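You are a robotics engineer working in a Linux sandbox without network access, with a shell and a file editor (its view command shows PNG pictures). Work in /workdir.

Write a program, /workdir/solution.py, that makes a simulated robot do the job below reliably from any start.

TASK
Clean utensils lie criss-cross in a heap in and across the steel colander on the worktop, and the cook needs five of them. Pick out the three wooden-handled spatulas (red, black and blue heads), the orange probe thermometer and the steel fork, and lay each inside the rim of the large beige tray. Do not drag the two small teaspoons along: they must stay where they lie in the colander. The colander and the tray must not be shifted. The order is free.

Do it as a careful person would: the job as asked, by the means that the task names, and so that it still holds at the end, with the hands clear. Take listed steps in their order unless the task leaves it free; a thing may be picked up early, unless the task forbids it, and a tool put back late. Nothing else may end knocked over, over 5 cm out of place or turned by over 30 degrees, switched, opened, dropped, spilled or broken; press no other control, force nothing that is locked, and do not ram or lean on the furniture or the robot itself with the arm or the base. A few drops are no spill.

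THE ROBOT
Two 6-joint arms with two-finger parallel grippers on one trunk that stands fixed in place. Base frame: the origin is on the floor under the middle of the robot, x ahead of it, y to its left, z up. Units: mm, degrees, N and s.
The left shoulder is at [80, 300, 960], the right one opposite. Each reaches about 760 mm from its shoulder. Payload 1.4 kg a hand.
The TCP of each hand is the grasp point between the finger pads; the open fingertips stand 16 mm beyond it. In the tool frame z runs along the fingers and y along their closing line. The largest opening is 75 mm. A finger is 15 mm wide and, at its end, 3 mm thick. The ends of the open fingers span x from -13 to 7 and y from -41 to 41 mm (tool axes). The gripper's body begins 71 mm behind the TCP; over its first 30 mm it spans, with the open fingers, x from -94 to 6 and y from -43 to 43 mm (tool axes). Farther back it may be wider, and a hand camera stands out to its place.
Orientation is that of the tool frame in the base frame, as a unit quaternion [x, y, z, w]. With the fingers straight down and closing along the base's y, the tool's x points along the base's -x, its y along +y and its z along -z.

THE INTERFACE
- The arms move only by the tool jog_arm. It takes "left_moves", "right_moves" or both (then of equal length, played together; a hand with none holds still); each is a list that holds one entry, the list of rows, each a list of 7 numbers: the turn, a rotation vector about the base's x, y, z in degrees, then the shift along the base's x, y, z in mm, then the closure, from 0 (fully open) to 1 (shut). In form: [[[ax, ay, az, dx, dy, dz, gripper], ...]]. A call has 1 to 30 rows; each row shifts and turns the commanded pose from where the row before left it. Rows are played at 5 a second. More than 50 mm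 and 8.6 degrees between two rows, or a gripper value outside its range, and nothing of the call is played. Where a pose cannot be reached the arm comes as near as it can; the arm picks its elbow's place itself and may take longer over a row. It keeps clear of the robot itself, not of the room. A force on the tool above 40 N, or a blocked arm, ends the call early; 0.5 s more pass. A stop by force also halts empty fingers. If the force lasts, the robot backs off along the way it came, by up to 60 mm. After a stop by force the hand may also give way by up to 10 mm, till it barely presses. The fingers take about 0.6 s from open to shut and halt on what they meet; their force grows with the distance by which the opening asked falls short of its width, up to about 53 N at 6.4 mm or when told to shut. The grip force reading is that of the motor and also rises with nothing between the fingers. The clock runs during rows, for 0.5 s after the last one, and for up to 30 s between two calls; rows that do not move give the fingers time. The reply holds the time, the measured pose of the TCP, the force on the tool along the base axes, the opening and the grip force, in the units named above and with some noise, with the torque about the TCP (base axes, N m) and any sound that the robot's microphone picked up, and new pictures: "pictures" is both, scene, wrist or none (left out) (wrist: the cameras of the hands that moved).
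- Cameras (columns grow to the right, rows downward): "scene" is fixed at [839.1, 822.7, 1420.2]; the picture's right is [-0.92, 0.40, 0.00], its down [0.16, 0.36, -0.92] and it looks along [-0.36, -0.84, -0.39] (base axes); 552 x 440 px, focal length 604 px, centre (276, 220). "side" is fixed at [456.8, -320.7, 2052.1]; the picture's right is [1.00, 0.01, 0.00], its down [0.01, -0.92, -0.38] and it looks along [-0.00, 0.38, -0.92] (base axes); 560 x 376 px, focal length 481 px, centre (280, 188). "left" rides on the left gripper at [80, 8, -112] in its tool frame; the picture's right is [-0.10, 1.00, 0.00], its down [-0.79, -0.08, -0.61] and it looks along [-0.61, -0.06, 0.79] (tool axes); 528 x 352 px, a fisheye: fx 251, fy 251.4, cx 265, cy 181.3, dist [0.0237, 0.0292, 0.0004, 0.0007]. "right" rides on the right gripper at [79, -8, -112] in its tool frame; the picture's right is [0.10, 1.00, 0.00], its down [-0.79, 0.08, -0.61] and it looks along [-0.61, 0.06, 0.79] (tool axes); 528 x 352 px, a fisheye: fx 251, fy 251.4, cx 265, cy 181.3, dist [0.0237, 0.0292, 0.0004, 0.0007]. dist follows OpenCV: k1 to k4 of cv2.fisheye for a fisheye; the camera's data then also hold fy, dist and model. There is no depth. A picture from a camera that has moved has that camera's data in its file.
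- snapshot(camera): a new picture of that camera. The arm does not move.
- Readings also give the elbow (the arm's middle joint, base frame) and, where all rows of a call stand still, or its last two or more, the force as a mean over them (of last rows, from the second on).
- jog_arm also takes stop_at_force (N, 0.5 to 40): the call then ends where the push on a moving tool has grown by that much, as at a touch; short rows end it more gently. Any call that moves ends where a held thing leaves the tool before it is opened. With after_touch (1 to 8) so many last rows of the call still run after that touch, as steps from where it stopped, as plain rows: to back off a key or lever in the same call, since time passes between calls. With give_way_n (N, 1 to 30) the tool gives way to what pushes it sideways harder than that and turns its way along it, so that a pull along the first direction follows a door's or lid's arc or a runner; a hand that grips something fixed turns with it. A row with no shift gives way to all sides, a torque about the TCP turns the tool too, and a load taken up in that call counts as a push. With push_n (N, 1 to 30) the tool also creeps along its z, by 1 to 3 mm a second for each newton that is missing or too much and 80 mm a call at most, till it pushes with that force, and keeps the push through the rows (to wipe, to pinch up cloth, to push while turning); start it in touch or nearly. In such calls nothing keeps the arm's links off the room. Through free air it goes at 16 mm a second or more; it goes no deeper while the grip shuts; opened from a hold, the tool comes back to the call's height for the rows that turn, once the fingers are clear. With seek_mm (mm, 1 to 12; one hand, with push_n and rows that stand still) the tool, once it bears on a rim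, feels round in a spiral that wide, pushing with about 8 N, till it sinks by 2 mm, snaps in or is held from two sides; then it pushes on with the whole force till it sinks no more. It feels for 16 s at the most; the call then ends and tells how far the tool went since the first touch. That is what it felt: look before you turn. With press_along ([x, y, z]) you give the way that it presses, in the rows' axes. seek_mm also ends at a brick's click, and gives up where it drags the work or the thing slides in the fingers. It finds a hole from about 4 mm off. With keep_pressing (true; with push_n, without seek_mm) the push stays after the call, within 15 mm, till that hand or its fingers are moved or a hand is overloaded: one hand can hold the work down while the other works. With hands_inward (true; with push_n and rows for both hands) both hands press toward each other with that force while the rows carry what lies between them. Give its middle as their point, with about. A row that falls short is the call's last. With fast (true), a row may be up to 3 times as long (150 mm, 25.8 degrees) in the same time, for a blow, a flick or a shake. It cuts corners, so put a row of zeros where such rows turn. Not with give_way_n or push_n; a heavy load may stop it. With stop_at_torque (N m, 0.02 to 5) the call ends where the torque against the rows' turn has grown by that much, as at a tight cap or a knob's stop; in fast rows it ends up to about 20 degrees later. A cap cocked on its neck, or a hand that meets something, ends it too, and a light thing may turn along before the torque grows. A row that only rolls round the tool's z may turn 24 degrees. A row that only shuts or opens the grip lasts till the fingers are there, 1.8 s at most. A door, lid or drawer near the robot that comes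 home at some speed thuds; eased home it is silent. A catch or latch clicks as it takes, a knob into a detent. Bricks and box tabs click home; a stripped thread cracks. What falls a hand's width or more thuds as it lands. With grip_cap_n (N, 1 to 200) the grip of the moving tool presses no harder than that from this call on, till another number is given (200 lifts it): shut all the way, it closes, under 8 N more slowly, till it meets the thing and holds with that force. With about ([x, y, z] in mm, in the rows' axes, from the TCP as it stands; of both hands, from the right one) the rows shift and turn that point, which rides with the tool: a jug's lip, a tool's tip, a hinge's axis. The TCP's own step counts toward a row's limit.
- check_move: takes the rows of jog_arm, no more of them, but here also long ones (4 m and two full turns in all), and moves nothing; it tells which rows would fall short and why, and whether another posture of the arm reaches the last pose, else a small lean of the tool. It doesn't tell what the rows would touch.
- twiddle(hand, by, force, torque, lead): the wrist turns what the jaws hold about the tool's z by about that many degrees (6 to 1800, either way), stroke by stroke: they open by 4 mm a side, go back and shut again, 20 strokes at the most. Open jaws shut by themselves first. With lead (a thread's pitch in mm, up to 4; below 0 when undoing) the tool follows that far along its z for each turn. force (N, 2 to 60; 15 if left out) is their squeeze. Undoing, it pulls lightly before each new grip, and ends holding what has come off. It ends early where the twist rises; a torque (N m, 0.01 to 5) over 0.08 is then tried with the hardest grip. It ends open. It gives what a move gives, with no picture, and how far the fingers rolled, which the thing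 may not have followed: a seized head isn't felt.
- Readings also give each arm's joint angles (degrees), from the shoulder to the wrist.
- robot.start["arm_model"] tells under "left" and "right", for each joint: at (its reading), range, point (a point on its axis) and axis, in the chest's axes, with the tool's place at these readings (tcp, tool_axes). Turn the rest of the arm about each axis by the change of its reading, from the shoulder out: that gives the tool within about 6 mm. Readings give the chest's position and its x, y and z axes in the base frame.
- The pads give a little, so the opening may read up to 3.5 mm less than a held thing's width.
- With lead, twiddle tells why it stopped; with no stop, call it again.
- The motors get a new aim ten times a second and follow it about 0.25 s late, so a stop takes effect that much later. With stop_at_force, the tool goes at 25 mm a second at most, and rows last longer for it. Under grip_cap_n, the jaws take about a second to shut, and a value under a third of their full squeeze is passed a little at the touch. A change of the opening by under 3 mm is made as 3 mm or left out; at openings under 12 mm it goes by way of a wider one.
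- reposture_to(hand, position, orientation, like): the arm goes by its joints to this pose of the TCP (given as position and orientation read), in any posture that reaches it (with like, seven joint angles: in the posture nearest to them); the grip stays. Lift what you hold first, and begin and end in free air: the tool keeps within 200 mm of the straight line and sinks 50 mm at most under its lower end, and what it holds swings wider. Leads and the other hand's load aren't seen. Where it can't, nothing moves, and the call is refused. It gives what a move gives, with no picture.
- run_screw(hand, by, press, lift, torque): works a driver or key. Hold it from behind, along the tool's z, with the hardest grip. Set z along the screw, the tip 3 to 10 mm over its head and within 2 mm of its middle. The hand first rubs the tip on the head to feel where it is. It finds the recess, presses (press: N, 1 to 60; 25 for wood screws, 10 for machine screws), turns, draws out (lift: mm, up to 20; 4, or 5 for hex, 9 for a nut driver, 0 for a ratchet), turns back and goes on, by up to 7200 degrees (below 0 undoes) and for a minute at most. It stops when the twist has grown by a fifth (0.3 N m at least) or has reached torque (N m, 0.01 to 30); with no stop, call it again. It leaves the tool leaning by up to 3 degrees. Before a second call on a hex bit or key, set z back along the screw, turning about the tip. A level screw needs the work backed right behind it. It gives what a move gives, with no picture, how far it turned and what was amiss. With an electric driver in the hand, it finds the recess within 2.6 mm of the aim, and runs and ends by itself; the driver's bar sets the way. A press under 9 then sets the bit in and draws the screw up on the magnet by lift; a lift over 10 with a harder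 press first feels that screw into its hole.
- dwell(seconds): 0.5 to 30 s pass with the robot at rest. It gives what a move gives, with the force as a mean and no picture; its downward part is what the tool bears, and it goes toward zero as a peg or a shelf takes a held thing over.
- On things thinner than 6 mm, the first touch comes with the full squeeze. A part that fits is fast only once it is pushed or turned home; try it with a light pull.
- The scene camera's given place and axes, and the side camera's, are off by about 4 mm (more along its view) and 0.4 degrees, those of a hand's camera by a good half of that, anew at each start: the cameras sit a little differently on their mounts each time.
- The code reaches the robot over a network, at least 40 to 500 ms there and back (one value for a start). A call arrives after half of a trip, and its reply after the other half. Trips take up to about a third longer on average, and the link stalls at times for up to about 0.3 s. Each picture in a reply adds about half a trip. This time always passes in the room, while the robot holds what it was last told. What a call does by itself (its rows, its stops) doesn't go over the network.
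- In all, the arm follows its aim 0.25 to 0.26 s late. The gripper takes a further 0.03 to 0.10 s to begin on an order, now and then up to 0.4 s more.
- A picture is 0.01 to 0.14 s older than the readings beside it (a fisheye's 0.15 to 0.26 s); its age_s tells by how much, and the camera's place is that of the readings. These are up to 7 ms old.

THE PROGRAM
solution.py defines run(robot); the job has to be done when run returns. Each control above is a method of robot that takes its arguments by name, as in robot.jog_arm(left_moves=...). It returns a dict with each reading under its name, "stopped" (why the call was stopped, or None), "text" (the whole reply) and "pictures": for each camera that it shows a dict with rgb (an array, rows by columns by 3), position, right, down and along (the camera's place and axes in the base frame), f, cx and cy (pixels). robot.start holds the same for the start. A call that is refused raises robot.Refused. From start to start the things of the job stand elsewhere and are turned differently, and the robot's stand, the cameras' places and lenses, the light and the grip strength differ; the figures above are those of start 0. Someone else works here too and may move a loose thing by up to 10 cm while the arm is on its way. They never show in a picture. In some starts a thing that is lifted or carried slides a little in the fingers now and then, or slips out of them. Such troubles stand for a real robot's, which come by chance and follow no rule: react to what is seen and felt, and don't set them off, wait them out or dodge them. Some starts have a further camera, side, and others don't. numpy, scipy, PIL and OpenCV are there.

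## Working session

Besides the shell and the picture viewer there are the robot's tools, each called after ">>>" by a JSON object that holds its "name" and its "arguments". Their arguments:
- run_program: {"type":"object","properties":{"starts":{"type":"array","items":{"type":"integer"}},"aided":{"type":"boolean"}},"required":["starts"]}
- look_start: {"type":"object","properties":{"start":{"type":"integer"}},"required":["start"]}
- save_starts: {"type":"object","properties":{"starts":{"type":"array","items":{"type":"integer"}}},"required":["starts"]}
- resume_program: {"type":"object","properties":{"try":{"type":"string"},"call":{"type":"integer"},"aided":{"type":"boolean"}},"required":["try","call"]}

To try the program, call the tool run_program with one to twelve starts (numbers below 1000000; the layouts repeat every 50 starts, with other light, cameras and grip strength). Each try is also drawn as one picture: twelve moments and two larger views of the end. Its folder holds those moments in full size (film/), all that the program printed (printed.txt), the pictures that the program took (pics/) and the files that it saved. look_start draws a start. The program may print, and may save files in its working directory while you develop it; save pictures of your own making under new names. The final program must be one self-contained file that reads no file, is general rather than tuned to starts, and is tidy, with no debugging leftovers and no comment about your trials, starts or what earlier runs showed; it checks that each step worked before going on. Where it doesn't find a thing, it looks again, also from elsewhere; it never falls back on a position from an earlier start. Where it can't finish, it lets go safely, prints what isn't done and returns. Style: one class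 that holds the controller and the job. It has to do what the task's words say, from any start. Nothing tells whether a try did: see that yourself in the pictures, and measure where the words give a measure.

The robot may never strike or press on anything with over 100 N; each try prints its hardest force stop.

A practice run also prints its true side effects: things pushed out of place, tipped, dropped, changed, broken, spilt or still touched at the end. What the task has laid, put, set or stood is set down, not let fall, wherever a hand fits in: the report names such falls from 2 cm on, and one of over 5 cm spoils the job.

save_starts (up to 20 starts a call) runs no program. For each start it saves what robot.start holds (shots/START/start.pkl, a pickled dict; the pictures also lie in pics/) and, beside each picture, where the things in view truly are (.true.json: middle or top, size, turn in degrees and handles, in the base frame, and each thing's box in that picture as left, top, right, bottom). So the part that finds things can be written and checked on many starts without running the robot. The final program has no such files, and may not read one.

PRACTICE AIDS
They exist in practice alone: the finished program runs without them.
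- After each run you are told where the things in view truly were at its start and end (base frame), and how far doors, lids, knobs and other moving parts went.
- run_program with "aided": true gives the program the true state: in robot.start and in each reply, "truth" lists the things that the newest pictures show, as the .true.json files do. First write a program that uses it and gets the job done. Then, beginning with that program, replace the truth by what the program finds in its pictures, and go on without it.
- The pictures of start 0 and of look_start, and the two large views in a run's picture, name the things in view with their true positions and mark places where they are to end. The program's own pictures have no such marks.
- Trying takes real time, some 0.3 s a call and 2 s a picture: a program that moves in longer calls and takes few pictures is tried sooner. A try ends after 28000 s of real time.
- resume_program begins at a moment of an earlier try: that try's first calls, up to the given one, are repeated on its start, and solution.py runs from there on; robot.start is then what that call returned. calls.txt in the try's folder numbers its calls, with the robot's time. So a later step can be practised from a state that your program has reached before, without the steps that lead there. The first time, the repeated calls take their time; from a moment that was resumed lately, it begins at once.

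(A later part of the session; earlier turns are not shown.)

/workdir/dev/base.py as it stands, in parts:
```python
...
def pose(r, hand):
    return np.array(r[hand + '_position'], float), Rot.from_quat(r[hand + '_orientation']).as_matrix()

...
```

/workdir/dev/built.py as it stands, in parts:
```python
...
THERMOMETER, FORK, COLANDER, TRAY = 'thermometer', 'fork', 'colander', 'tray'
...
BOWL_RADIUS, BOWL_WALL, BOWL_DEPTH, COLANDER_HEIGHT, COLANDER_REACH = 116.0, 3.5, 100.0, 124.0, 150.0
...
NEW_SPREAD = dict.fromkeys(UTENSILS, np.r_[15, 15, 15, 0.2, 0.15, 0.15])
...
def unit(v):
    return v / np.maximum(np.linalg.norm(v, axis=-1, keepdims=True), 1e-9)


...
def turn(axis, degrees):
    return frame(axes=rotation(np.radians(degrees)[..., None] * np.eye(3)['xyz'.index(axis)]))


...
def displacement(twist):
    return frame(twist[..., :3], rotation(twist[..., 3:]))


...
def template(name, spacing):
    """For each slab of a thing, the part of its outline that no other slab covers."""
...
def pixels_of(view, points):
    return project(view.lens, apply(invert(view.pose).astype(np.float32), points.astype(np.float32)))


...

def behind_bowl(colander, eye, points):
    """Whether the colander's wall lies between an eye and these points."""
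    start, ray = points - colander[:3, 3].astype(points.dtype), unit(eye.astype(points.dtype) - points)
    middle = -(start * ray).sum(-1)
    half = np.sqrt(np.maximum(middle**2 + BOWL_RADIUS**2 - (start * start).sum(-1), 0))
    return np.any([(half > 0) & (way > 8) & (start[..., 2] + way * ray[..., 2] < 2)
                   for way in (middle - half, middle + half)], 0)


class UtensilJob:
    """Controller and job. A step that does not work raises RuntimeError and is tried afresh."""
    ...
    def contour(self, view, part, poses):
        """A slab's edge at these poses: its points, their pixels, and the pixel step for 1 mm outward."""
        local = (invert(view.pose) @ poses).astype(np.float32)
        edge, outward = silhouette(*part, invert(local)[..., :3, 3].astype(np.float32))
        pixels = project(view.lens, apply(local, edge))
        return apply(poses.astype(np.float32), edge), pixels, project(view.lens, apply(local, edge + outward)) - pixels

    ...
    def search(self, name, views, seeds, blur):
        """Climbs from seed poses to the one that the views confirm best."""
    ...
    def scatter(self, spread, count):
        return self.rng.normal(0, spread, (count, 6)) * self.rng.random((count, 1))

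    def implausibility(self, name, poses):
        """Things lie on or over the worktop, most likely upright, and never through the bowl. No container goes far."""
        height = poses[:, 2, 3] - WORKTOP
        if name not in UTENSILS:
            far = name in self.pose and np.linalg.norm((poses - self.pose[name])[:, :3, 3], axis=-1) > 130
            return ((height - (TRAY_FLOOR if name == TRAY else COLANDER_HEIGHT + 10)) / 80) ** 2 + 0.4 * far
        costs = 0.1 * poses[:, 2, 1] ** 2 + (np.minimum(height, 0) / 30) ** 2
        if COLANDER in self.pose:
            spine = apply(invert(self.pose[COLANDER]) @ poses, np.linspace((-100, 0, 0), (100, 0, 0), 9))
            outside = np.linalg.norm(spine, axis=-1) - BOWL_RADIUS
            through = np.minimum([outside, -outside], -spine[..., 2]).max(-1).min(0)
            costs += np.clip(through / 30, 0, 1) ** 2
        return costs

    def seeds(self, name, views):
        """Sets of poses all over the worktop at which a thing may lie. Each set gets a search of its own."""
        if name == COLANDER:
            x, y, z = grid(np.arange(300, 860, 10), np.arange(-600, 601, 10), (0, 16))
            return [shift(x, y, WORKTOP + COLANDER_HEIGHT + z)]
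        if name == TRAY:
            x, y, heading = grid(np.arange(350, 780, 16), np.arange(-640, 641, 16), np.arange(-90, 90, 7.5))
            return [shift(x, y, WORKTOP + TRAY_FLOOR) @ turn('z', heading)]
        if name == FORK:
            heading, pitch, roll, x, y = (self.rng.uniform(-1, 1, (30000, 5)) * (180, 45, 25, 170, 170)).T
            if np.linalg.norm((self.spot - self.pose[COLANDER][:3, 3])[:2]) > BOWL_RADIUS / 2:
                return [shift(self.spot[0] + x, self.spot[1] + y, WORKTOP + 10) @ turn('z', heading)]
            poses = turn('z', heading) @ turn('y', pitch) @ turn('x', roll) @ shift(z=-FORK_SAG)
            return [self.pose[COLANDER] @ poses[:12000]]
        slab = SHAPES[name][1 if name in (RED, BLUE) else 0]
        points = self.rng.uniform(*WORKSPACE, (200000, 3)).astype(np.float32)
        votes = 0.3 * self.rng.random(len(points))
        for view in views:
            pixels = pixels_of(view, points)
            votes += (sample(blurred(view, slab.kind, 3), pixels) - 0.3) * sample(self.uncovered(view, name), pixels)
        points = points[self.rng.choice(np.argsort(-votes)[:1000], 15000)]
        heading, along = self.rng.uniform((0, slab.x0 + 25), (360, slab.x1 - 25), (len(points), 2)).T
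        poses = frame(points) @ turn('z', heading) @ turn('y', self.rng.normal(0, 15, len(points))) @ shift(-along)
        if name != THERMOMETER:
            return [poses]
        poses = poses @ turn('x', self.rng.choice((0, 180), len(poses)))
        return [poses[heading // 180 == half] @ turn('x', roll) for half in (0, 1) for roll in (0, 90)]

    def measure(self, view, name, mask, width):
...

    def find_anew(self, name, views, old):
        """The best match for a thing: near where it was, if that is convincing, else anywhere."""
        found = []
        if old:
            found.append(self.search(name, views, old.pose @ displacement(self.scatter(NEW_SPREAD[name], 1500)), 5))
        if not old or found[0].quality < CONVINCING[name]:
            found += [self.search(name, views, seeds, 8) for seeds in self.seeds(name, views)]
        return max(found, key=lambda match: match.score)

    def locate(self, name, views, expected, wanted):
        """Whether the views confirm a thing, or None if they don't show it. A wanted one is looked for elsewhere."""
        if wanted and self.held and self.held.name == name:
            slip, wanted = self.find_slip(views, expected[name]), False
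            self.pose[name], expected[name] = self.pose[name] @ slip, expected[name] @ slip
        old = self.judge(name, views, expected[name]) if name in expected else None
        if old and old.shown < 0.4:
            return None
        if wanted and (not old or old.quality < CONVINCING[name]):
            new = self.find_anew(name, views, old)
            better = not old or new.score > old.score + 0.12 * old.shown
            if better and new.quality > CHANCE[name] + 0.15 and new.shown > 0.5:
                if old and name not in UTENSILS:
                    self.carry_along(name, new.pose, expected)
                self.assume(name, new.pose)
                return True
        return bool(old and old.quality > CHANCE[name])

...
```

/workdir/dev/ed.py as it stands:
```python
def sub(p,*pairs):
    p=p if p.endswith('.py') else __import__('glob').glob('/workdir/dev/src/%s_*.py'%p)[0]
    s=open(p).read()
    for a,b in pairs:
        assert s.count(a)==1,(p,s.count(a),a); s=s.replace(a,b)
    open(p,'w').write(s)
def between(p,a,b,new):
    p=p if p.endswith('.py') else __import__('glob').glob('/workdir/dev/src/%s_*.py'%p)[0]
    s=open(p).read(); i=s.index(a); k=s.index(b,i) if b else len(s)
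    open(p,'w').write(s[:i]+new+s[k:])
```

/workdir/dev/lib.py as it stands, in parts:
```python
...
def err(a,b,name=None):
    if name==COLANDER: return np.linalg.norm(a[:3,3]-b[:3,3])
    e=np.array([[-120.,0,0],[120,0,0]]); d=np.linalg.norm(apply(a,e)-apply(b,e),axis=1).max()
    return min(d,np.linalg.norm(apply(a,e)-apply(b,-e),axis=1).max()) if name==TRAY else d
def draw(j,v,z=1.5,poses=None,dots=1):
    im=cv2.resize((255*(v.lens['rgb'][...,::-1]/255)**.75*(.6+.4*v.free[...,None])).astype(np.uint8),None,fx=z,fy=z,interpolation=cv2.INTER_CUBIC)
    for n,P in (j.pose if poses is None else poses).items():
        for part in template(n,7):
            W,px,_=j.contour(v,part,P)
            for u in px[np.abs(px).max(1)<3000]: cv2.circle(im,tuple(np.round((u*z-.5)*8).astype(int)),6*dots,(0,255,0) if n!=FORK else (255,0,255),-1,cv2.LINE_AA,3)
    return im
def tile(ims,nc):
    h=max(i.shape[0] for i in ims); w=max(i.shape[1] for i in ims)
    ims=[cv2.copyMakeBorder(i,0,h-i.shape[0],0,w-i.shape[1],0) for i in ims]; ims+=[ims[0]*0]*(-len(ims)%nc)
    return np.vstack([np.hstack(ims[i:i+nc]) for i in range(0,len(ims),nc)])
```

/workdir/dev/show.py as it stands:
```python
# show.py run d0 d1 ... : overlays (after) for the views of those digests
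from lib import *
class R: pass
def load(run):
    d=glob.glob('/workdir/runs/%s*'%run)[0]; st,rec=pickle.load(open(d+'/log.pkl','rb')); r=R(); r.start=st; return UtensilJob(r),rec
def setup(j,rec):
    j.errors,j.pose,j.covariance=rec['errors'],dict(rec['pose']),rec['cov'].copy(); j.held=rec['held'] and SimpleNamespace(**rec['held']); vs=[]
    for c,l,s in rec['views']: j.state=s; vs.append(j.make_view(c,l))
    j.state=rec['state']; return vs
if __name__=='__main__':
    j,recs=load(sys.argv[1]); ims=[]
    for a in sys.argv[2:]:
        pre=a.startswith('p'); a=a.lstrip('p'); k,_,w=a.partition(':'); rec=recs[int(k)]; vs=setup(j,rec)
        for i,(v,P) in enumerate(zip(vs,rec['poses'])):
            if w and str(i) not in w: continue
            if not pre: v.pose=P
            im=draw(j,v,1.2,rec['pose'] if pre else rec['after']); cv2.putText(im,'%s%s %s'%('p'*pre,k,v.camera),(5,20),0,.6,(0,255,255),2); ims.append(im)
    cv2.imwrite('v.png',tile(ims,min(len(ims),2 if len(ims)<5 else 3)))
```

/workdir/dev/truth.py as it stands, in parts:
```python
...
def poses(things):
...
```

View /workdir/dev/v.png

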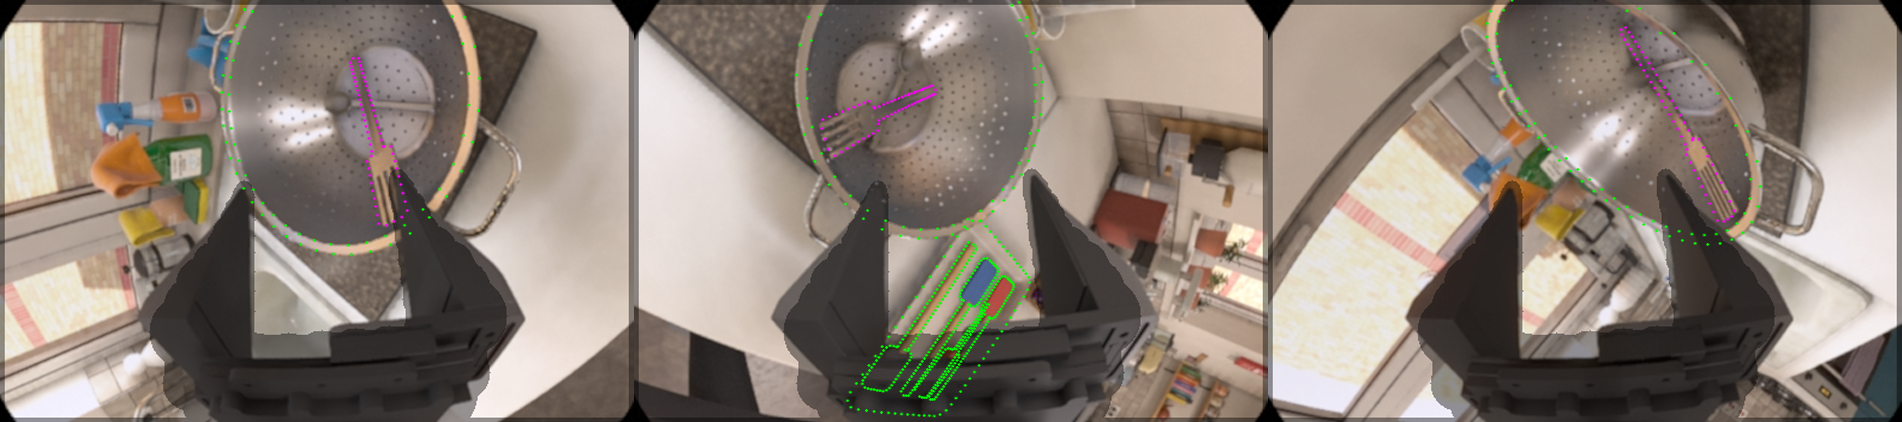

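```bash
cd /workdir/dev; cat > e1.py <<'EOF'
from ed import *
between('c',"    def find_anew","    def locate",'''    def find_anew(self, name, views, old):
        """The best match for a thing, near where it was or anywhere else."""
        found = [self.search(name, views, seeds, 8) for seeds in self.seeds(name, views)]
        if old:
            found.append(self.search(name, views, old.pose @ displacement(self.scatter(NEW_SPREAD[name], 1500)), 5))
        return max(found, key=lambda match: match.score)

''')
sub('c',("""        poses = poses @ turn('x', self.rng.choice((0, 180), len(poses)))
        return [poses[heading // 180 == half] @ turn('x', roll) for half in (0, 1) for roll in (0, 90)]
""","""        on_edge = poses @ turn('x', self.rng.choice((-90, 90), len(poses)))
        return [lying[heading // 180 == half] for lying in (poses, on_edge) for half in (0, 1)]
"""),
("costs = 0.1 * poses[:, 2, 1] ** 2 + (np.minimum(height, 0) / 30) ** 2","costs = 0.1 * poses[:, 2, 1] ** 2 + (poses[:, 2, 2] < -0.2) + (np.minimum(height, 0) / 30) ** 2"))
between('ba',"def behind_bowl",None,'''def behind_bowl(colander, eye, points):
    """Whether the colander's wall or rim lies between an eye and these points."""
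    start, ray = points - colander[:3, 3].astype(points.dtype), unit(eye.astype(points.dtype) - points)
    middle = -(start * ray).sum(-1)
    half = np.sqrt(np.maximum(middle**2 + BOWL_RADIUS**2 - (start * start).sum(-1), 0))
    hidden = [(half > 0) & (way > 8) & (start[..., 2] + way * ray[..., 2] < 2) for way in (middle - half, middle + half)]
    way = -start[..., 2] / np.maximum(ray[..., 2], 0.01)
    rim = np.abs(np.linalg.norm(start + way[..., None] * ray, axis=-1) - BOWL_RADIUS) < 8
    return hidden[0] | hidden[1] | rim & (way > 30)
''')
EOF
python e1.py; cat > tf.py <<'EOF'
from show import *
# fork search scores: true (bowl, tray) and false
for run in sys.argv[1:]:
    j,recs=load(run); out=[]; last=recs[-1]['after']
    for k,rec in enumerate(recs):
        cams=''.join(v[0][0] for v in rec['views']); n=len(cams.rstrip('s'))
        if k<2 or n<2 or rec['held']: continue
        vs=setup(j,rec); j.spot=rec['post']['spot']; j.pose=dict(rec['after']); F=j.pose.pop(FORK,None)
        for v,P in zip(vs,rec['poses']): v.pose=P
        bowl=np.linalg.norm((j.spot-j.pose[COLANDER][:3,3])[:2])<58
        if bowl and FORK not in rec['wanted']: continue
        m=j.search(FORK,vs,j.seeds(FORK,vs)[0],8)
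        out.append('%d%s %s s%.2f q%.2f/%.1f %s'%(k,cams,'bowl' if bowl else 'flat',*m[1:],'' if F is None else 'e%.0f'%err(m.pose,F)))
        if not bowl and F is not None and k==len(recs)-1:
            for v in vs:
                _,px,st=j.contour(v,template(FORK,10)[0],F); _,px2,st2=j.contour(v,template(FORK,10)[1],F)
                if np.abs(px).max()<2000: cv2.fillConvexPoly(v.free,cv2.convexHull(np.vstack([px+4*st,px2+4*st2]).astype(np.int32)),0)
            m=j.search(FORK,vs,j.seeds(FORK,vs)[0],8); out.append('masked s%.2f q%.2f/%.1f'%m[1:])
    print(run[4:],' | '.join(out[:9]),flush=True)
EOF
(OMP_NUM_THREADS=1 python tf.py 020_start336 020_start304 020_start319 020_start330 020_start340 019_start311 019_start327 > o1.txt 2>&1 &  OMP_NUM_THREADS=1 python tf.py 018_start300 018_start301 018_start302 018_start303 019_start322 019_start324 019_start347 019_start345 > o2.txt 2>&1; wait); cat o1.txt o2.txt; sed -n '/D37/,/D38/p' ../runs/020_start340/log.txt | cut -c1-60
```

```text
start336 36lllss bowl s1.15 q0.76/2.4 e7 | 40lllss bowl s1.00 q0.68/2.7 e105 | 41rrrss flat s0.86 q0.59/2.8 e430 | 42lllss flat s1.25 q0.74/2.7 e381 | 43lllss flat s0.55 q0.54/2.2 e375 | 44lllss flat s0.81 q0.60/2.7 e296 | 45lllss flat s0.83 q0.77/1.6 e42 | 46lllss flat s1.01 q0.63/3.0 e29 | 47lllss flat s0.89 q0.66/2.4 e52
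start304 27lllss bowl s1.45 q0.75/3.2 e4 | 37rrss flat s1.42 q0.79/2.8 e2 | masked s0.82 q0.65/2.3
start319 38rrrss bowl s1.75 q0.85/3.1 e1 | 52rrss flat s1.19 q0.74/2.6 e17 | masked s0.90 q0.62/2.7
start330 30lllss bowl s0.86 q0.62/2.5 e7 | 40rrss flat s1.22 q0.88/2.0 e7 | masked s0.57 q0.78/1.0
start340 30lllss bowl s1.24 q0.72/2.9 e3 | 39rrss flat s0.85 q0.62/2.5 e276 | masked s0.85 q0.62/2.5
start311 36llls bowl s1.25 q0.86/2.1 e3 | 46rrs flat s1.12 q0.98/1.5 e4 | masked s0.50 q0.63/1.4
start327 31llls bowl s1.12 q0.73/2.5 e7 | 35llls bowl s1.86 q0.96/2.7 e2 | 45rrs flat s1.08 q0.77/2.2 e5 | masked s0.61 q0.79/1.1
start300 30lllss bowl s1.45 q0.80/2.9 e4 | 36rrss flat s1.39 q0.86/2.4 e5 | masked s0.85 q0.74/1.8
start301 26lllss bowl s0.89 q0.65/2.6 e6 | 36rrss flat s1.37 q0.81/2.6 e4 | masked s0.66 q0.61/2.0
start302 26lllss bowl s1.21 q0.71/2.9 e1 | 32rrss flat s1.20 q0.89/1.9 e2 | masked s0.54 q0.65/1.4
start303 3lllss bowl s0.57 q0.86/0.9 e17 | 28lllss bowl s1.11 q0.63/3.3 e6 | 34rrss flat s1.46 q0.84/2.6 e5 | masked s0.68 q0.64/1.9
start322 26llls bowl s1.20 q0.78/2.4 e4 | 32rrs flat s0.96 q0.83/1.7 e4 | masked s0.50 q0.72/1.1
start324 32llls bowl s0.96 q0.75/2.0 e7 | 42rrs flat s0.85 q0.86/1.4 e4 | masked s0.47 q0.80/0.8
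start347 34llls bowl s1.12 q0.75/2.4 e7 | 44rrs flat s0.91 q0.75/1.9 e37 | masked s0.47 q0.54/1.8
start345 26llls bowl s1.12 q0.77/2.3 e3 | 32rrs flat s0.79 q0.79/1.5 e22 | masked s0.39 q0.51/1.7
[345 1359] D37 lss  col0.64/1.5 tra0.85/2.1 red0.77/2.0 blu0
[345 1361] SET ASIDE
[348 1388]   gap left 17.4 -> 17.6 0.1
[353 1420]   gap right 75.0 -> 74.9 0.2
[358 1427] D38 rss  col0.64/1.0 tra0.86/2.1 red0.78/2.6 blu0
```

```bash
cd /workdir/dev; cat > tf2.py <<'EOF'
from show import *
# cache flat fork cases: (run,k,true pose or None)
def cases(runs):
    for run in runs:
        j,recs=load(run)
        for k,rec in enumerate(recs):
            n=len(''.join(v[0][0] for v in rec['views']).rstrip('s'))
            if k<2 or n<2 or rec['held'] or np.linalg.norm((rec['post']['spot']-rec['after'][COLANDER][:3,3])[:2])<58: continue
            if '336' in run and k>47: continue
            vs=setup(j,rec); j.spot=rec['post']['spot']; j.pose=dict(rec['after']); F=j.pose.pop(FORK,None)
            for v,P in zip(vs,rec['poses']): v.pose=P
            yield run,k,j,vs,(None if '336' in run else F)
def hide(j,vs,F):
    for v in vs:
        _,px,st=j.contour(v,template(FORK,10)[0],F); _,px2,st2=j.contour(v,template(FORK,10)[1],F)
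        if np.abs(px).max()<2000: cv2.fillConvexPoly(v.free,cv2.convexHull(np.vstack([px+4*st,px2+4*st2]).astype(np.int32)),0)
def crop(j,v,P,txt):
    im=draw(j,v,2,{FORK:P},1); c=(2*pixels_of(v,P[None,:3,3])[0]).astype(int); im=cv2.copyMakeBorder(im,200,200,200,200,0); c=np.clip(c,0,[im.shape[1]-400,im.shape[0]-400])
    im=im[c[1]+20:c[1]+380,c[0]+20:c[0]+380].copy(); cv2.putText(im,txt,(5,20),0,.6,(0,255,255),2); return im
if __name__=='__main__':
    ims=[]
    for run,k,j,vs,F in cases(['020_start336','020_start304','020_start340','018_start300']):
        if k in (43,45,47): continue
        if F is not None and '304' not in run: ims.append(crop(j,vs[0],F,'true '+run[-3:]))
        if F is not None: hide(j,vs,F)
        m=j.search(FORK,vs,j.seeds(FORK,vs)[0],8); ims.append(crop(j,vs[0],m.pose,'%s %d s%.2f'%(run[-3:],k,m.score)))
    cv2.imwrite('v.png',tile(ims,5))
EOF
python tf2.py
```

```text
(no output)
```

View /workdir/dev/v.png

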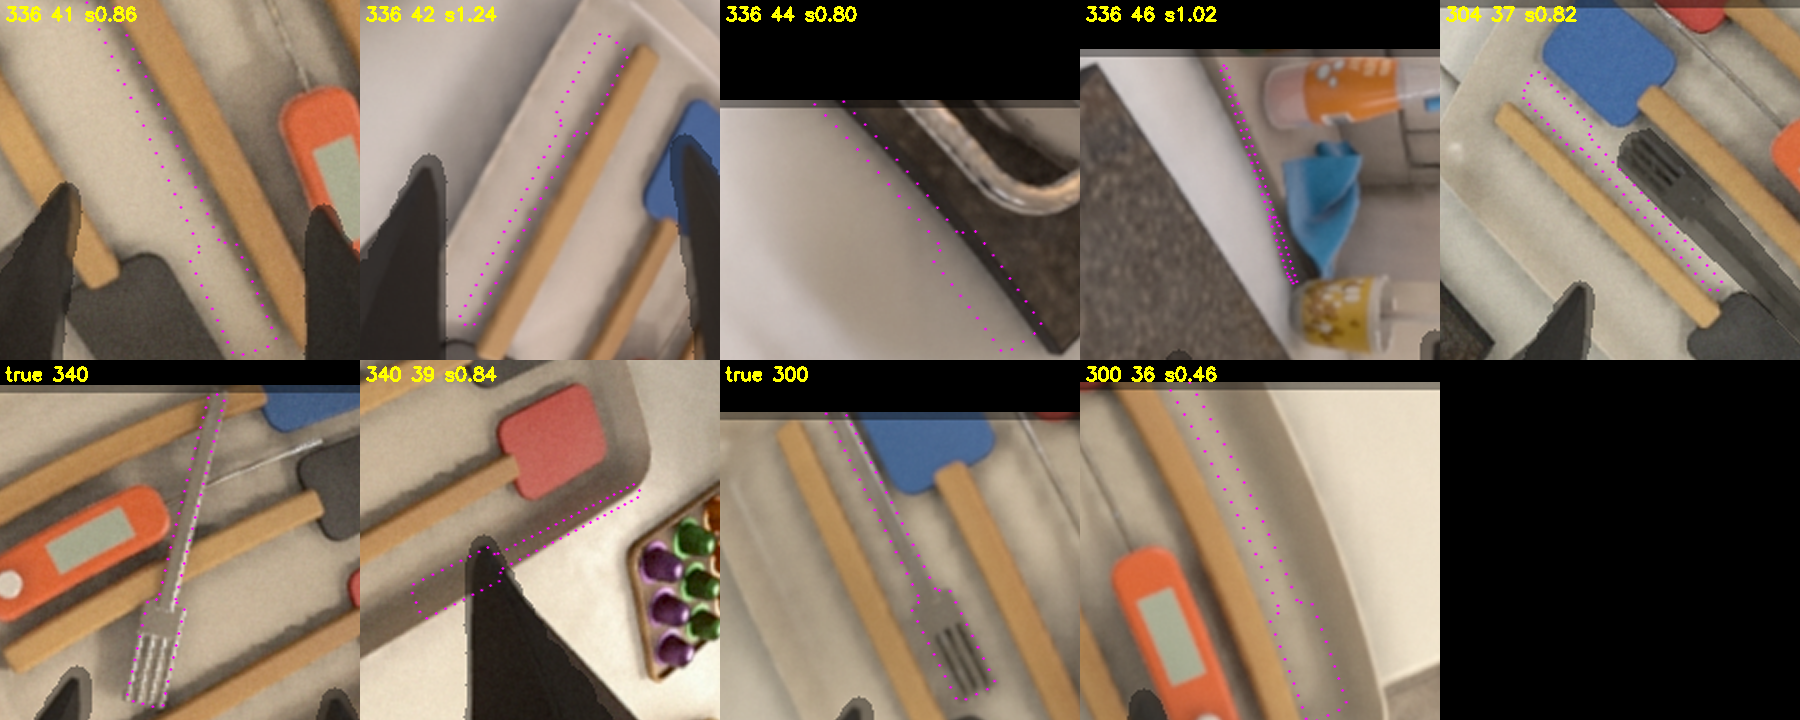

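```bash
cd /workdir/dev; ls; wc -l src/*.py; cat src/a_geo.py
```

```text
an1.py
an2.py
an3.py
an4.py
an5.py
an6.py
an7.py
an8.py
base.py
brief.py
built.py
cal1.py
cal2.py
cal3.py
cal4.py
cal_004_start0.pkl
cal_005_start102.pkl
cal_005_start12.pkl
cal_005_start205.pkl
devtail.py
e1.py
e1_tail.py
e2_tail.py
e3_tail.py
e4_tail.py
ed.py
final.py
fit.py
fr.py
fr2.py
grip.py
guard.pkl
kin.py
lib.py
m_scene.png
m_side.png
mk.py
mk.sh
o1.txt
o2.txt
ortho.py
probe_tail.py
prof.py
rectf.py
show.py
showf.py
src
src_008
src_012
src_019
summ.py
t0.py
t1.py
t2.py
t3.py
t4.py
t40.py
t5.py
t6.py
t7.py
tf.py
tf2.py
tfam.py
tfork.py
tg.py
tmv.py
tplan.py
trk.py
truth.py
tth.py
v.png
v2.png
vv.py
x1.py
x2.py
  380 src/a_geo.py
  117 src/ba_vis.py
   31 src/bb_class.py
  341 src/c_see.py
  294 src/d_plan.py
   60 src/e_move.py
  270 src/f_job.py
 1493 total
"""Moves five utensils from the heap in the colander onto the tray.

The arms' readings are off by centimetres, so one Kalman filter holds the errors of arms and cameras
together with the poses of the things, and every picture corrects it. Grasps, places and paths are
sampled and checked against that picture of the scene. Lengths are in mm, angles in degrees unless
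they are part of a twist (shift, then rotation vector in radians); poses are 4 x 4 matrices.
"""
from collections import namedtuple
from functools import cache
from types import SimpleNamespace

import cv2
import numpy as np
from scipy.linalg import block_diag
from scipy.spatial.transform import Rotation

# The arms.
SIDE = {'left': 1.0, 'right': -1.0}
OTHER = {'left': 'right', 'right': 'left'}
ARM_ROOT = {hand: np.array([60.0, 300.0 * side, 960.0]) for hand, side in SIDE.items()}
SHOULDER, UPPER_ARM, FOREARM, FOREARM_BEND, WRIST = 20.0, 264.0, 252.2, np.radians(13.76), 74.0
WRIST_MOTOR, WRIST_TO_TCP = 60.0, np.array([44.0, 0.0, 166.3])
JOINT_LIMITS = np.array([[-148, 173], [-88, 118], [2, 175], [-88, 88], [2, 178], [-118, 118]], float)
EASY_LIMITS = JOINT_LIMITS[:, 0] + [4, 4, 28, 4, 4, 4], JOINT_LIMITS[:, 1] - 4
JOINT_WEIGHTS = np.array([3.0, 2.5, 2.0, 1.3, 1.2, 0.6])
JOINT_PLAY = np.array([0.15, 0.6, 0.33, 0.2, 0.2, 0.25])
PARKED = np.array([-25.0, -20.0, 65.0, 70.0, 90.0, 0.0])

# The grippers: their gaps, the pads' place in the tool frame, and the caps on their force.
FULL_GAP, EMPTY_GAP, RELEASE = 75.0, 1.2, 7.0
PAD_DEPTH, PAD_EDGE, PAD_HALF, FINGERTIP = 6.0, 5.0, 9.0, 16.0
FIRM, LIGHT = 200, 8

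# Ways in and out, and the room that is kept on a path, at full stretch and under the fingertips.
APPROACH, LIFT, HOVER = 45.0, 26.0, 35.0
MARGIN, SPARE_REACH, TIP_GAP = 25.0, 5.0, 2.5
HANDOVER_COST = 6.0
ATTEMPTS = 24

# Spread of an arm's errors: joint zeros, sag per N m, tilt and shift of its root, shift of the tool,
# twist of the camera on its mount.
ARM_ERRORS = np.r_[0.6, 0.6, 0.6, 2.3, 2.3, 2.3, 0.04, 0.06, 0.7, 0.7, 0.015, 0.015, 7, 7, 7,
                   1.5, 1.5, 1.5, 1.3, 1.3, 1.3, 0.003, 0.003, 0.003]
FIXED_CAMERA_ERRORS = np.r_[4, 4, 4, 0.006, 0.006, 0.006]
ERRORS = {'left': ARM_ERRORS, 'right': ARM_ERRORS, 'scene': FIXED_CAMERA_ERRORS, 'side': FIXED_CAMERA_ERRORS}
VIEW_ERRORS = np.r_[0.7, 0.7, 0.7, 0.002, 0.002, 0.002]

# The things. Each is made of rounded slabs that lie along its own x axis.
Slab = namedtuple('Slab', 'kind x0 x1 half z0 z1 corner edge')
HANDLE = Slab('wood', -145, 62, 9, -5, 5, 3, 3.7)
HEAD = Slab(None, 60, 145, 30, -4.6, 2, 13, 2.2)
RED, BLUE, BLACK = 'red spatula', 'blue spatula', 'black spatula'
THERMOMETER, FORK, COLANDER, TRAY = 'thermometer', 'fork', 'colander', 'tray'
SHAPES = {
    RED: (HANDLE, HEAD._replace(kind='red')),
    BLUE: (HANDLE, HEAD._replace(kind='blue')),
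    BLACK: (HANDLE, HEAD._replace(kind='black')),
    THERMOMETER: (Slab('orange', -110, -2, 16.3, -8.3, 9, 9, 2.1), Slab('steel', -2, 110, 1.8, -1.8, 1.8, 1, 1.7)),
    FORK: (Slab('steel', -95, 36, 5, -1.7, 1.7, 2, 1), Slab('steel', 36, 96, 12, -1.5, 1.5, 2, 1)),
    COLANDER: (Slab('rim', -119.4, 119.4, 119.4, -3, 3, 119.4, 3), Slab('rim', -113, 113, 113, -3, -3, 113, 0)),
    TRAY: (Slab('rim', -175, 175, 137.5, 23, 25, 31, 1),),
}
UTENSILS = (RED, BLUE, BLACK, THERMOMETER, FORK)
# Stretches of a utensil on which the fingers may close: their slab and width, by how much the hand may
# be rolled round the utensil or skewed against it, and what it costs to use them.
Grip = namedtuple('Grip', 'slab first last width roll skew cost')
SPATULA_GRIPS = (Grip(0, -132, 45, 18, 54, 0, 0), Grip(1, 80, 125, 60, 18, 0, 2))
GRIPS = {RED: SPATULA_GRIPS, BLUE: SPATULA_GRIPS, BLACK: SPATULA_GRIPS,
         THERMOMETER: (Grip(0, -78, -15, 33, 36, 0, 0), Grip(1, 15, 90, 3.6, 88, 0, 3)),
         FORK: (Grip(0, -70, 28, 10, 37, 12, 0), Grip(1, 30, 70, 24, 24, 12, 1))}
BALANCE = {RED: 10, BLUE: 10, BLACK: 10, THERMOMETER: -45, FORK: 0}
# A planned grasp: the tool's pose in the utensil's frame before and after closing and, for a handover,
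# the joint readings at which the other hand offers it.
Grasp = namedtuple('Grasp', 'hand cost entry hold width meeting', defaults=[None])
# The colander's origin is the middle of its rim, the tray's the middle of its floor.
BOWL_RADIUS, BOWL_WALL, BOWL_DEPTH, COLANDER_HEIGHT, COLANDER_REACH = 116.0, 3.5, 100.0, 124.0, 150.0
FORK_SAG = 60.0
TRAY_WALL, TRAY_FLOOR, TRAY_LANES = 20.0, 3.0, np.array([-79.0, 0.0, 79.0])
WORKTOP, HEAP_HEIGHT = 910.0, 230.0
WORKSPACE = ((220, -650, WORKTOP), (860, 650, WORKTOP + HEAP_HEIGHT))

# How the things look. A colour is a centre and a spread in log(red / green) and log(green / blue).
COLOURS = {'red': ((1.0, 0.03), 0.22), 'blue': ((-0.55, -0.58), 0.22), 'wood': ((0.25, 0.41), 0.13),
           'orange': ((0.76, 0.42), 0.18), 'black': ((0.0, 0.0), 0.12)}
# How much each slab of a thing counts in a match.
SHARES = {RED: (0.5, 0.5), BLUE: (0.5, 0.5), BLACK: (0.7, 0.3), THERMOMETER: (0.85, 0.15), FORK: (0.45, 0.3),
          COLANDER: (0.5, 0.5), TRAY: (1.0,)}
# Spots (x, y, z, weight) that speak for or against a pose: the thermometer's display, the tray's floor,
# the fork's tines and the want of lengthwise edges round it.
MARKS = {
    THERMOMETER: ('orange', np.array([(-77, 0, 9, 0.15), (-94, 0, 12, -0.05), (-42, 0, 9, -0.05), (-31, 0, 9, -0.05)])),
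    FORK: ('edge', np.array([(x, y, 0, 0.03) for x in (61, 71, 81, 91) for y in (-6, 0, 6)]
                            + [(x, y, 0, -0.035) for x in (-115, -103, 46, 104, 114) for y in (-5, 5)]
                            + [(x, y, 0, -0.03) for x in (-60, -20, 5, 27) for y in (-12, 12)]
                            + [(x, y, 0, -0.03) for x in (62, 88) for y in (-19, 19)])),
    TRAY: ('busy', np.array([(x, y, 0, -0.05) for x in range(-120, 121, 60) for y in (-75, -25, 25, 75)])),
}
# A match's quality is the share of the outline in view that the pictures confirm. Some of it comes by chance.
Match = namedtuple('Match', 'pose score quality shown')
CHANCE = {RED: 0.25, BLUE: 0.25, BLACK: 0.3, THERMOMETER: 0.25, FORK: 0.3, COLANDER: 0.3, TRAY: 0.3}
CONVINCING = {name: chance + (0.25 if name in UTENSILS else 0.4) for name, chance in CHANCE.items()}
# Patches of colour that are easy to match across views, and their middles.
PATCHES = {RED: ('red', np.r_[103.0, 0, 0]), BLUE: ('blue', np.r_[103.0, 0, 0]),
           THERMOMETER: ('orange', np.r_[-60.0, 0, 0])}
# Spread of the pose of a thing that has just been found, and of one between the pads.
NEW_SPREAD = dict.fromkeys(UTENSILS, np.r_[15, 15, 15, 0.2, 0.15, 0.15])
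NEW_SPREAD.update({COLANDER: np.r_[15, 15, 10, 0.015, 0.015, 0.001], TRAY: np.r_[15, 15, 5, 0.003, 0.003, 0.1]})
HELD_SPREAD = np.r_[5, 1.2, 2, 0.1, 0.06, 0.015]


# Poses and twists. All of these work on whole arrays of them.

def unit(v):
    return v / np.maximum(np.linalg.norm(v, axis=-1, keepdims=True), 1e-9)


def frame(position=(0, 0, 0), axes=np.eye(3)):
    position = np.asarray(position, float)
    pose = np.zeros(np.broadcast_shapes(position.shape[:-1], axes.shape[:-2]) + (4, 4))
    pose[..., :3, :3], pose[..., :3, 3], pose[..., 3, 3] = axes, position, 1
    return pose


def shift(x=0.0, y=0.0, z=0.0):
    return frame(np.stack(np.broadcast_arrays(x, y, z), -1))


def rotation(vector):
    return Rotation.from_rotvec(np.reshape(vector, (-1, 3))).as_matrix().reshape(np.shape(vector) + (3,))


def turn(axis, degrees):
    return frame(axes=rotation(np.radians(degrees)[..., None] * np.eye(3)['xyz'.index(axis)]))


def invert(pose):
    back = np.swapaxes(pose[..., :3, :3], -1, -2)
    return frame(-(back @ pose[..., :3, 3:])[..., 0], back)


def apply(pose, points):
    return points @ np.swapaxes(pose[..., :3, :3], -1, -2) + pose[..., None, :3, 3]


def nudge(pose, twist):
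    """Shifts a pose and turns it about its own origin, in the base's axes."""
    return frame(pose[..., :3, 3] + twist[..., :3], rotation(twist[..., 3:]) @ pose[..., :3, :3])


def twist_between(start, end):
    turned = end[..., :3, :3] @ np.swapaxes(start[..., :3, :3], -1, -2)
    vector = Rotation.from_matrix(turned.reshape(-1, 3, 3)).as_rotvec().reshape(turned.shape[:-1])
    return np.concatenate([end[..., :3, 3] - start[..., :3, 3], vector], -1)


def displacement(twist):
    return frame(twist[..., :3], rotation(twist[..., 3:]))


def picture_pose(picture):
    left, _, right = np.linalg.svd(np.stack([picture['right'], picture['down'], picture['along']], -1))
    return frame(picture['position'], left @ right)


def grid(*values):
    return [axis.ravel() for axis in np.meshgrid(*values, indexing='ij')]


# Kinematics.

def arm_plane(heading):
    cos, sin = np.cos(heading), np.sin(heading)
    return np.stack([cos, sin, 0 * cos], -1), np.stack([-sin, cos, 0 * cos], -1)


def pitched(outward, angle):
    return np.cos(angle)[..., None] * outward - np.sin(angle)[..., None] * np.array([0, 0, 1.0])


def forward(hand, joints):
    """Pose of the TCP, and the middles of spheres that line the arm."""
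    side, q = SIDE[hand], np.moveaxis(np.radians(joints), -1, 0)
    outward, across = arm_plane(-side * q[0])
    pitch = q[1] + q[2] + q[3] - np.pi / 2
    along, normal = pitched(outward, pitch), pitched(outward, pitch + np.pi / 2)
    shoulder = ARM_ROOT[hand] + SHOULDER * outward
    elbow = shoulder + UPPER_ARM * pitched(outward, q[1] - np.pi / 2)
    wrist = elbow + FOREARM * pitched(outward, pitch - q[3] - FOREARM_BEND)
    knuckle = wrist + WRIST * along
    z = np.sin(q[4])[..., None] * along - side * np.cos(q[4])[..., None] * across
    x = np.cos(q[5])[..., None] * normal - side * np.sin(q[5])[..., None] * np.cross(z, normal)
    axes = np.stack([x, np.cross(z, x), z], -1)
    motor = knuckle - WRIST_MOTOR * normal
    middles = [*np.linspace(shoulder, elbow, 5)[2:4], *np.linspace(elbow, wrist, 5), (wrist + knuckle) / 2, knuckle,
               motor, motor - 50 * along]
    return frame(knuckle + axes @ WRIST_TO_TCP, axes), np.stack(middles, -2)


def inverse(hand, pose):
    """Joint angles for a pose of the TCP, and the reach to spare in mm."""
    side, x, z = SIDE[hand], pose[..., :3, 0], pose[..., :3, 2]
    knuckle = pose[..., :3, 3] - pose[..., :3, :3] @ WRIST_TO_TCP - ARM_ROOT[hand]
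    heading = np.arctan2(knuckle[..., 1], knuckle[..., 0])
    outward, across = arm_plane(heading)
    pitch = np.arctan2(-z[..., 2], (z * outward).sum(-1))
    out = (knuckle * outward).sum(-1) - SHOULDER - WRIST * np.cos(pitch)
    up = knuckle[..., 2] + WRIST * np.sin(pitch)
    span, rise = np.hypot(out, up), np.arctan2(up, out)
    at_shoulder = np.arccos(np.clip((UPPER_ARM**2 + span**2 - FOREARM**2) / (2 * UPPER_ARM * span), -1, 1))
    at_wrist = np.arccos(np.clip((FOREARM**2 + span**2 - UPPER_ARM**2) / (2 * FOREARM * span), -1, 1))
    normal = pitched(outward, pitch + np.pi / 2)
    joints = [-side * heading,
              np.pi / 2 - rise - at_shoulder,
              at_shoulder + at_wrist + FOREARM_BEND,
              pitch + rise - at_wrist - FOREARM_BEND,
              np.arccos(np.clip(-side * (z * across).sum(-1), -1, 1)),
              -side * np.arctan2((x * np.cross(z, normal)).sum(-1), (x * normal).sum(-1))]
    return np.degrees(np.stack(joints, -1)), UPPER_ARM + FOREARM - span


def joint_errors(joints, errors):
    """How far the joints truly stand from their readings: their zeros and their sag under gravity."""
    q = np.moveaxis(np.radians(joints), -1, 0)
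    wrist = (0.83 + 0.44 * np.sin(q[4])) * np.sin(q[1] + q[2] + q[3])
    elbow = wrist + 4.6 * np.sin(q[1] + q[2] - FOREARM_BEND)
    knuckle = -0.44 * np.cos(q[4]) * np.cos(q[1] + q[2] + q[3])
    sag = np.stack([elbow + 7.5 * np.sin(q[1]), elbow, wrist, knuckle], -1) * errors[..., 6:10]
    return errors[..., :6] + sag @ np.eye(6)[1:5]


def root_error(hand, errors):
    tilt = rotation(errors[..., 10:12] @ np.eye(3)[:2])
    return frame(ARM_ROOT[hand] + errors[..., 12:15], tilt) @ frame(-ARM_ROOT[hand])


def true_forward(hand, joints, errors):
    pose, middles = forward(hand, joints + joint_errors(joints, errors))
    root = root_error(hand, errors)
    return root @ pose @ frame(errors[..., 15:18]), apply(root, middles)


# Shapes and distances.

def gripper_spheres(gap):
    """Spheres (x, y, z, radius) in the tool frame that line fingers, body and camera."""
    spheres = []
    for z in (14.4, 10, 5, -1, -8, -16, -24, -33, -42, -52, -62):
        radius = np.interp(z, (-61, -43, -25, 14), (11.5, 9, 4, 1.6))
        back = np.interp(z, (-61, -55, -38, -2, 16), (-92, -70, -44, -18, -2))
        for x in np.linspace(back + radius, 5 - radius, 2 + (z < 0) + (z < -50)):
            spheres += [(x, side * (gap / 2 + radius), z, radius) for side in (1, -1)]
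    spheres += [(1, y, z, 6) for y in np.linspace(-38, 38, 9) for z in (-76, -84)]
    spheres += [(x, y, -82, 14) for x in (-83, -61, -39, -17) for y in (-33, 33)]
    spheres += [(-44, 0, z, 35) for z in (-110, -150, -185)]
    spheres += [(x, 0, -120, 10) for x in (5, 22, 39, 56)] + [(86, y, -120, 22) for y in (-8, 8)]
    return np.array(spheres)


def utensil_spheres(name, slabs=2):
    spheres = []
    for slab in SHAPES[name][:slabs]:
        radius = (slab.z1 - slab.z0) / 2
        along = np.linspace(slab.x0 + radius, slab.x1 - radius, 2 + int((slab.x1 - slab.x0) / 16))
        across = np.linspace(radius - slab.half, slab.half - radius, 1 + int(np.ceil((slab.half - radius) / 15)))
        spheres += [(x, y, slab.z0 + radius, radius) for x in along for y in across]
    return np.array(spheres)


def moved(pose, spheres):
    centres = apply(pose, spheres[..., :3])
    return np.concatenate([centres, np.broadcast_to(spheres[..., 3:], centres.shape[:-1] + (1,))], -1)


def beyond_outline(slab, points):
    """Signed distance from a slab's outline, seen along its z axis."""
    x = np.abs(points[..., 0] - (slab.x0 + slab.x1) / 2) - (slab.x1 - slab.x0) / 2 + slab.corner
    y = np.abs(points[..., 1]) - slab.half + slab.corner
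    return np.hypot(np.maximum(x, 0), np.maximum(y, 0)) + np.minimum(np.maximum(x, y), 0) - slab.corner


def box_distance(sideways, upward):
    return np.hypot(np.maximum(sideways, 0), np.maximum(upward, 0)) + np.minimum(np.maximum(sideways, upward), 0)


def slab_distance(slab, points):
    return box_distance(beyond_outline(slab, points), np.maximum(points[..., 2] - slab.z1, slab.z0 - points[..., 2]))


def distance(name, points):
    """Distance from a thing's surface of points that are given in its own frame."""
    z = points[..., 2]
    if name == COLANDER:
        radius = np.hypot(points[..., 0], points[..., 1])
        wall = np.hypot(np.hypot(radius, np.minimum(z, 0)) - BOWL_RADIUS, np.maximum(z, 0)) - BOWL_WALL
        bottom = box_distance(radius - 65, z + BOWL_DEPTH)
        ears = box_distance(np.maximum(BOWL_RADIUS - radius, radius - COLANDER_REACH), np.abs(z + 2) - 4)
        return np.minimum(wall, np.minimum(bottom, ears))
    if name == TRAY:
        rim = SHAPES[TRAY][0]
        return box_distance(np.abs(beyond_outline(rim, points) + 7) - 7, z - rim.z1)
    return np.min([slab_distance(slab, points) for slab in SHAPES[name]], 0)


def sphere_gap(these, those):
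    """Smallest gap between each set of spheres and its counterpart."""
    a, b = these[..., :3], those[..., :3]
    squares = (a * a).sum(-1)[..., None] + (b * b).sum(-1)[..., None, :] - 2 * a @ np.swapaxes(b, -1, -2)
    return (np.sqrt(np.maximum(squares, 0)) - these[..., 3:] - those[..., None, :, 3]).min((-1, -2))


def depth_below(pose, spheres):
    """How far spheres reach below z = 0 at this pose."""
    return (spheres[:, 3] - pose[..., 2, :3] @ spheres[:, :3].T).max(-1) - pose[..., 2, 3]


def separation(one, other):
    """How far apart two poses of a utensil are, at its worse end."""
    ends = np.array([(-120.0, 0, 0), (120, 0, 0)])
    return np.linalg.norm(apply(one, ends) - apply(other, ends), axis=-1).max(-1)


# Holds and their costs.

def shortfall(value, wanted):
    return np.maximum(1 - value / wanted, 0) ** 2


def softmin(costs, scale):
    weights = np.exp((costs.min() - costs) / scale)
    return weights / weights.sum()


def hold_pose(along, roll, skew, lean, depth, flip):
    """Pose of the tool in the frame of the utensil that it holds."""
    return shift(along) @ turn('z', flip + skew) @ turn('x', roll) @ turn('y', 180 - lean) @ shift(z=-depth)


def hold_costs(name, grip, along, roll, skew, lean, depth, flip):
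    """How insecure holds are: off balance, askew, barely on the pads or touching the utensil's other part."""
    slab, other = SHAPES[name][grip.slab], SHAPES[name][1 - grip.slab]
    holds = hold_pose(along, roll, 0, lean, depth, flip)
    x, y = grid(np.linspace(slab.x0, slab.x1, 60), (-slab.half, slab.half))
    edges = apply(invert(holds), np.c_[x, y, 0 * x])
    overlap = np.minimum(PAD_HALF - np.abs(edges[..., 0] + PAD_HALF - PAD_EDGE), FINGERTIP - edges[..., 2])
    overlap = overlap.reshape(-1, 60, 2).max(1).min(1)
    fingers = moved(holds, gripper_spheres(grip.width))
    free = (slab_distance(other, fingers[..., :3]) - fingers[..., 3]).min(-1)
    slant = np.degrees(np.arctan2(np.abs(np.tan(np.radians(skew))), np.abs(np.cos(np.radians(lean)))))
    rolled = roll / grip.roll
    return (grip.cost + ((along - BALANCE[name]) / 100) ** 2 + 2 * rolled**2 + 14 * rolled**8
            + (slant / 12) ** 2 + (lean / 60) ** 2 + ((depth - 5) / 5) ** 2 + 20 * shortfall(overlap, 8)
            + 10 * shortfall(free, 4) * (other.half > slab.half) + 100 * ((overlap < 3) | (slant > 28)))


def roll_of(holds):
    """By how much a hand is rolled round the utensil that it holds, from -90 to 90."""
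    return (np.degrees(np.arctan2(holds[..., 2, 1], holds[..., 1, 1])) + 90) % 180 - 90


def pinch(hold):
    """The frame in which the pads pinch a utensil, in its own: x runs along it, y from pad to pad."""
    return shift((hold @ shift(z=PAD_DEPTH))[0, 3]) @ turn('x', roll_of(hold))


def pivoted(degrees):
    """The change of a hold when the utensil turns between the pads."""
    return shift(z=PAD_DEPTH) @ turn('y', degrees) @ shift(z=-PAD_DEPTH)


def backed_off(pose, length):
    """The tool drawn back and up, in the plane between its fingers."""
    return pose @ frame(length * unit(unit(pose[..., 2, :3] * [1, 0, 1]) - [0, 0, 1]))


def opening(width):
    return min(width + 20, FULL_GAP)


def release_gap(width):
    return min(max(width + RELEASE, 14), FULL_GAP)
```

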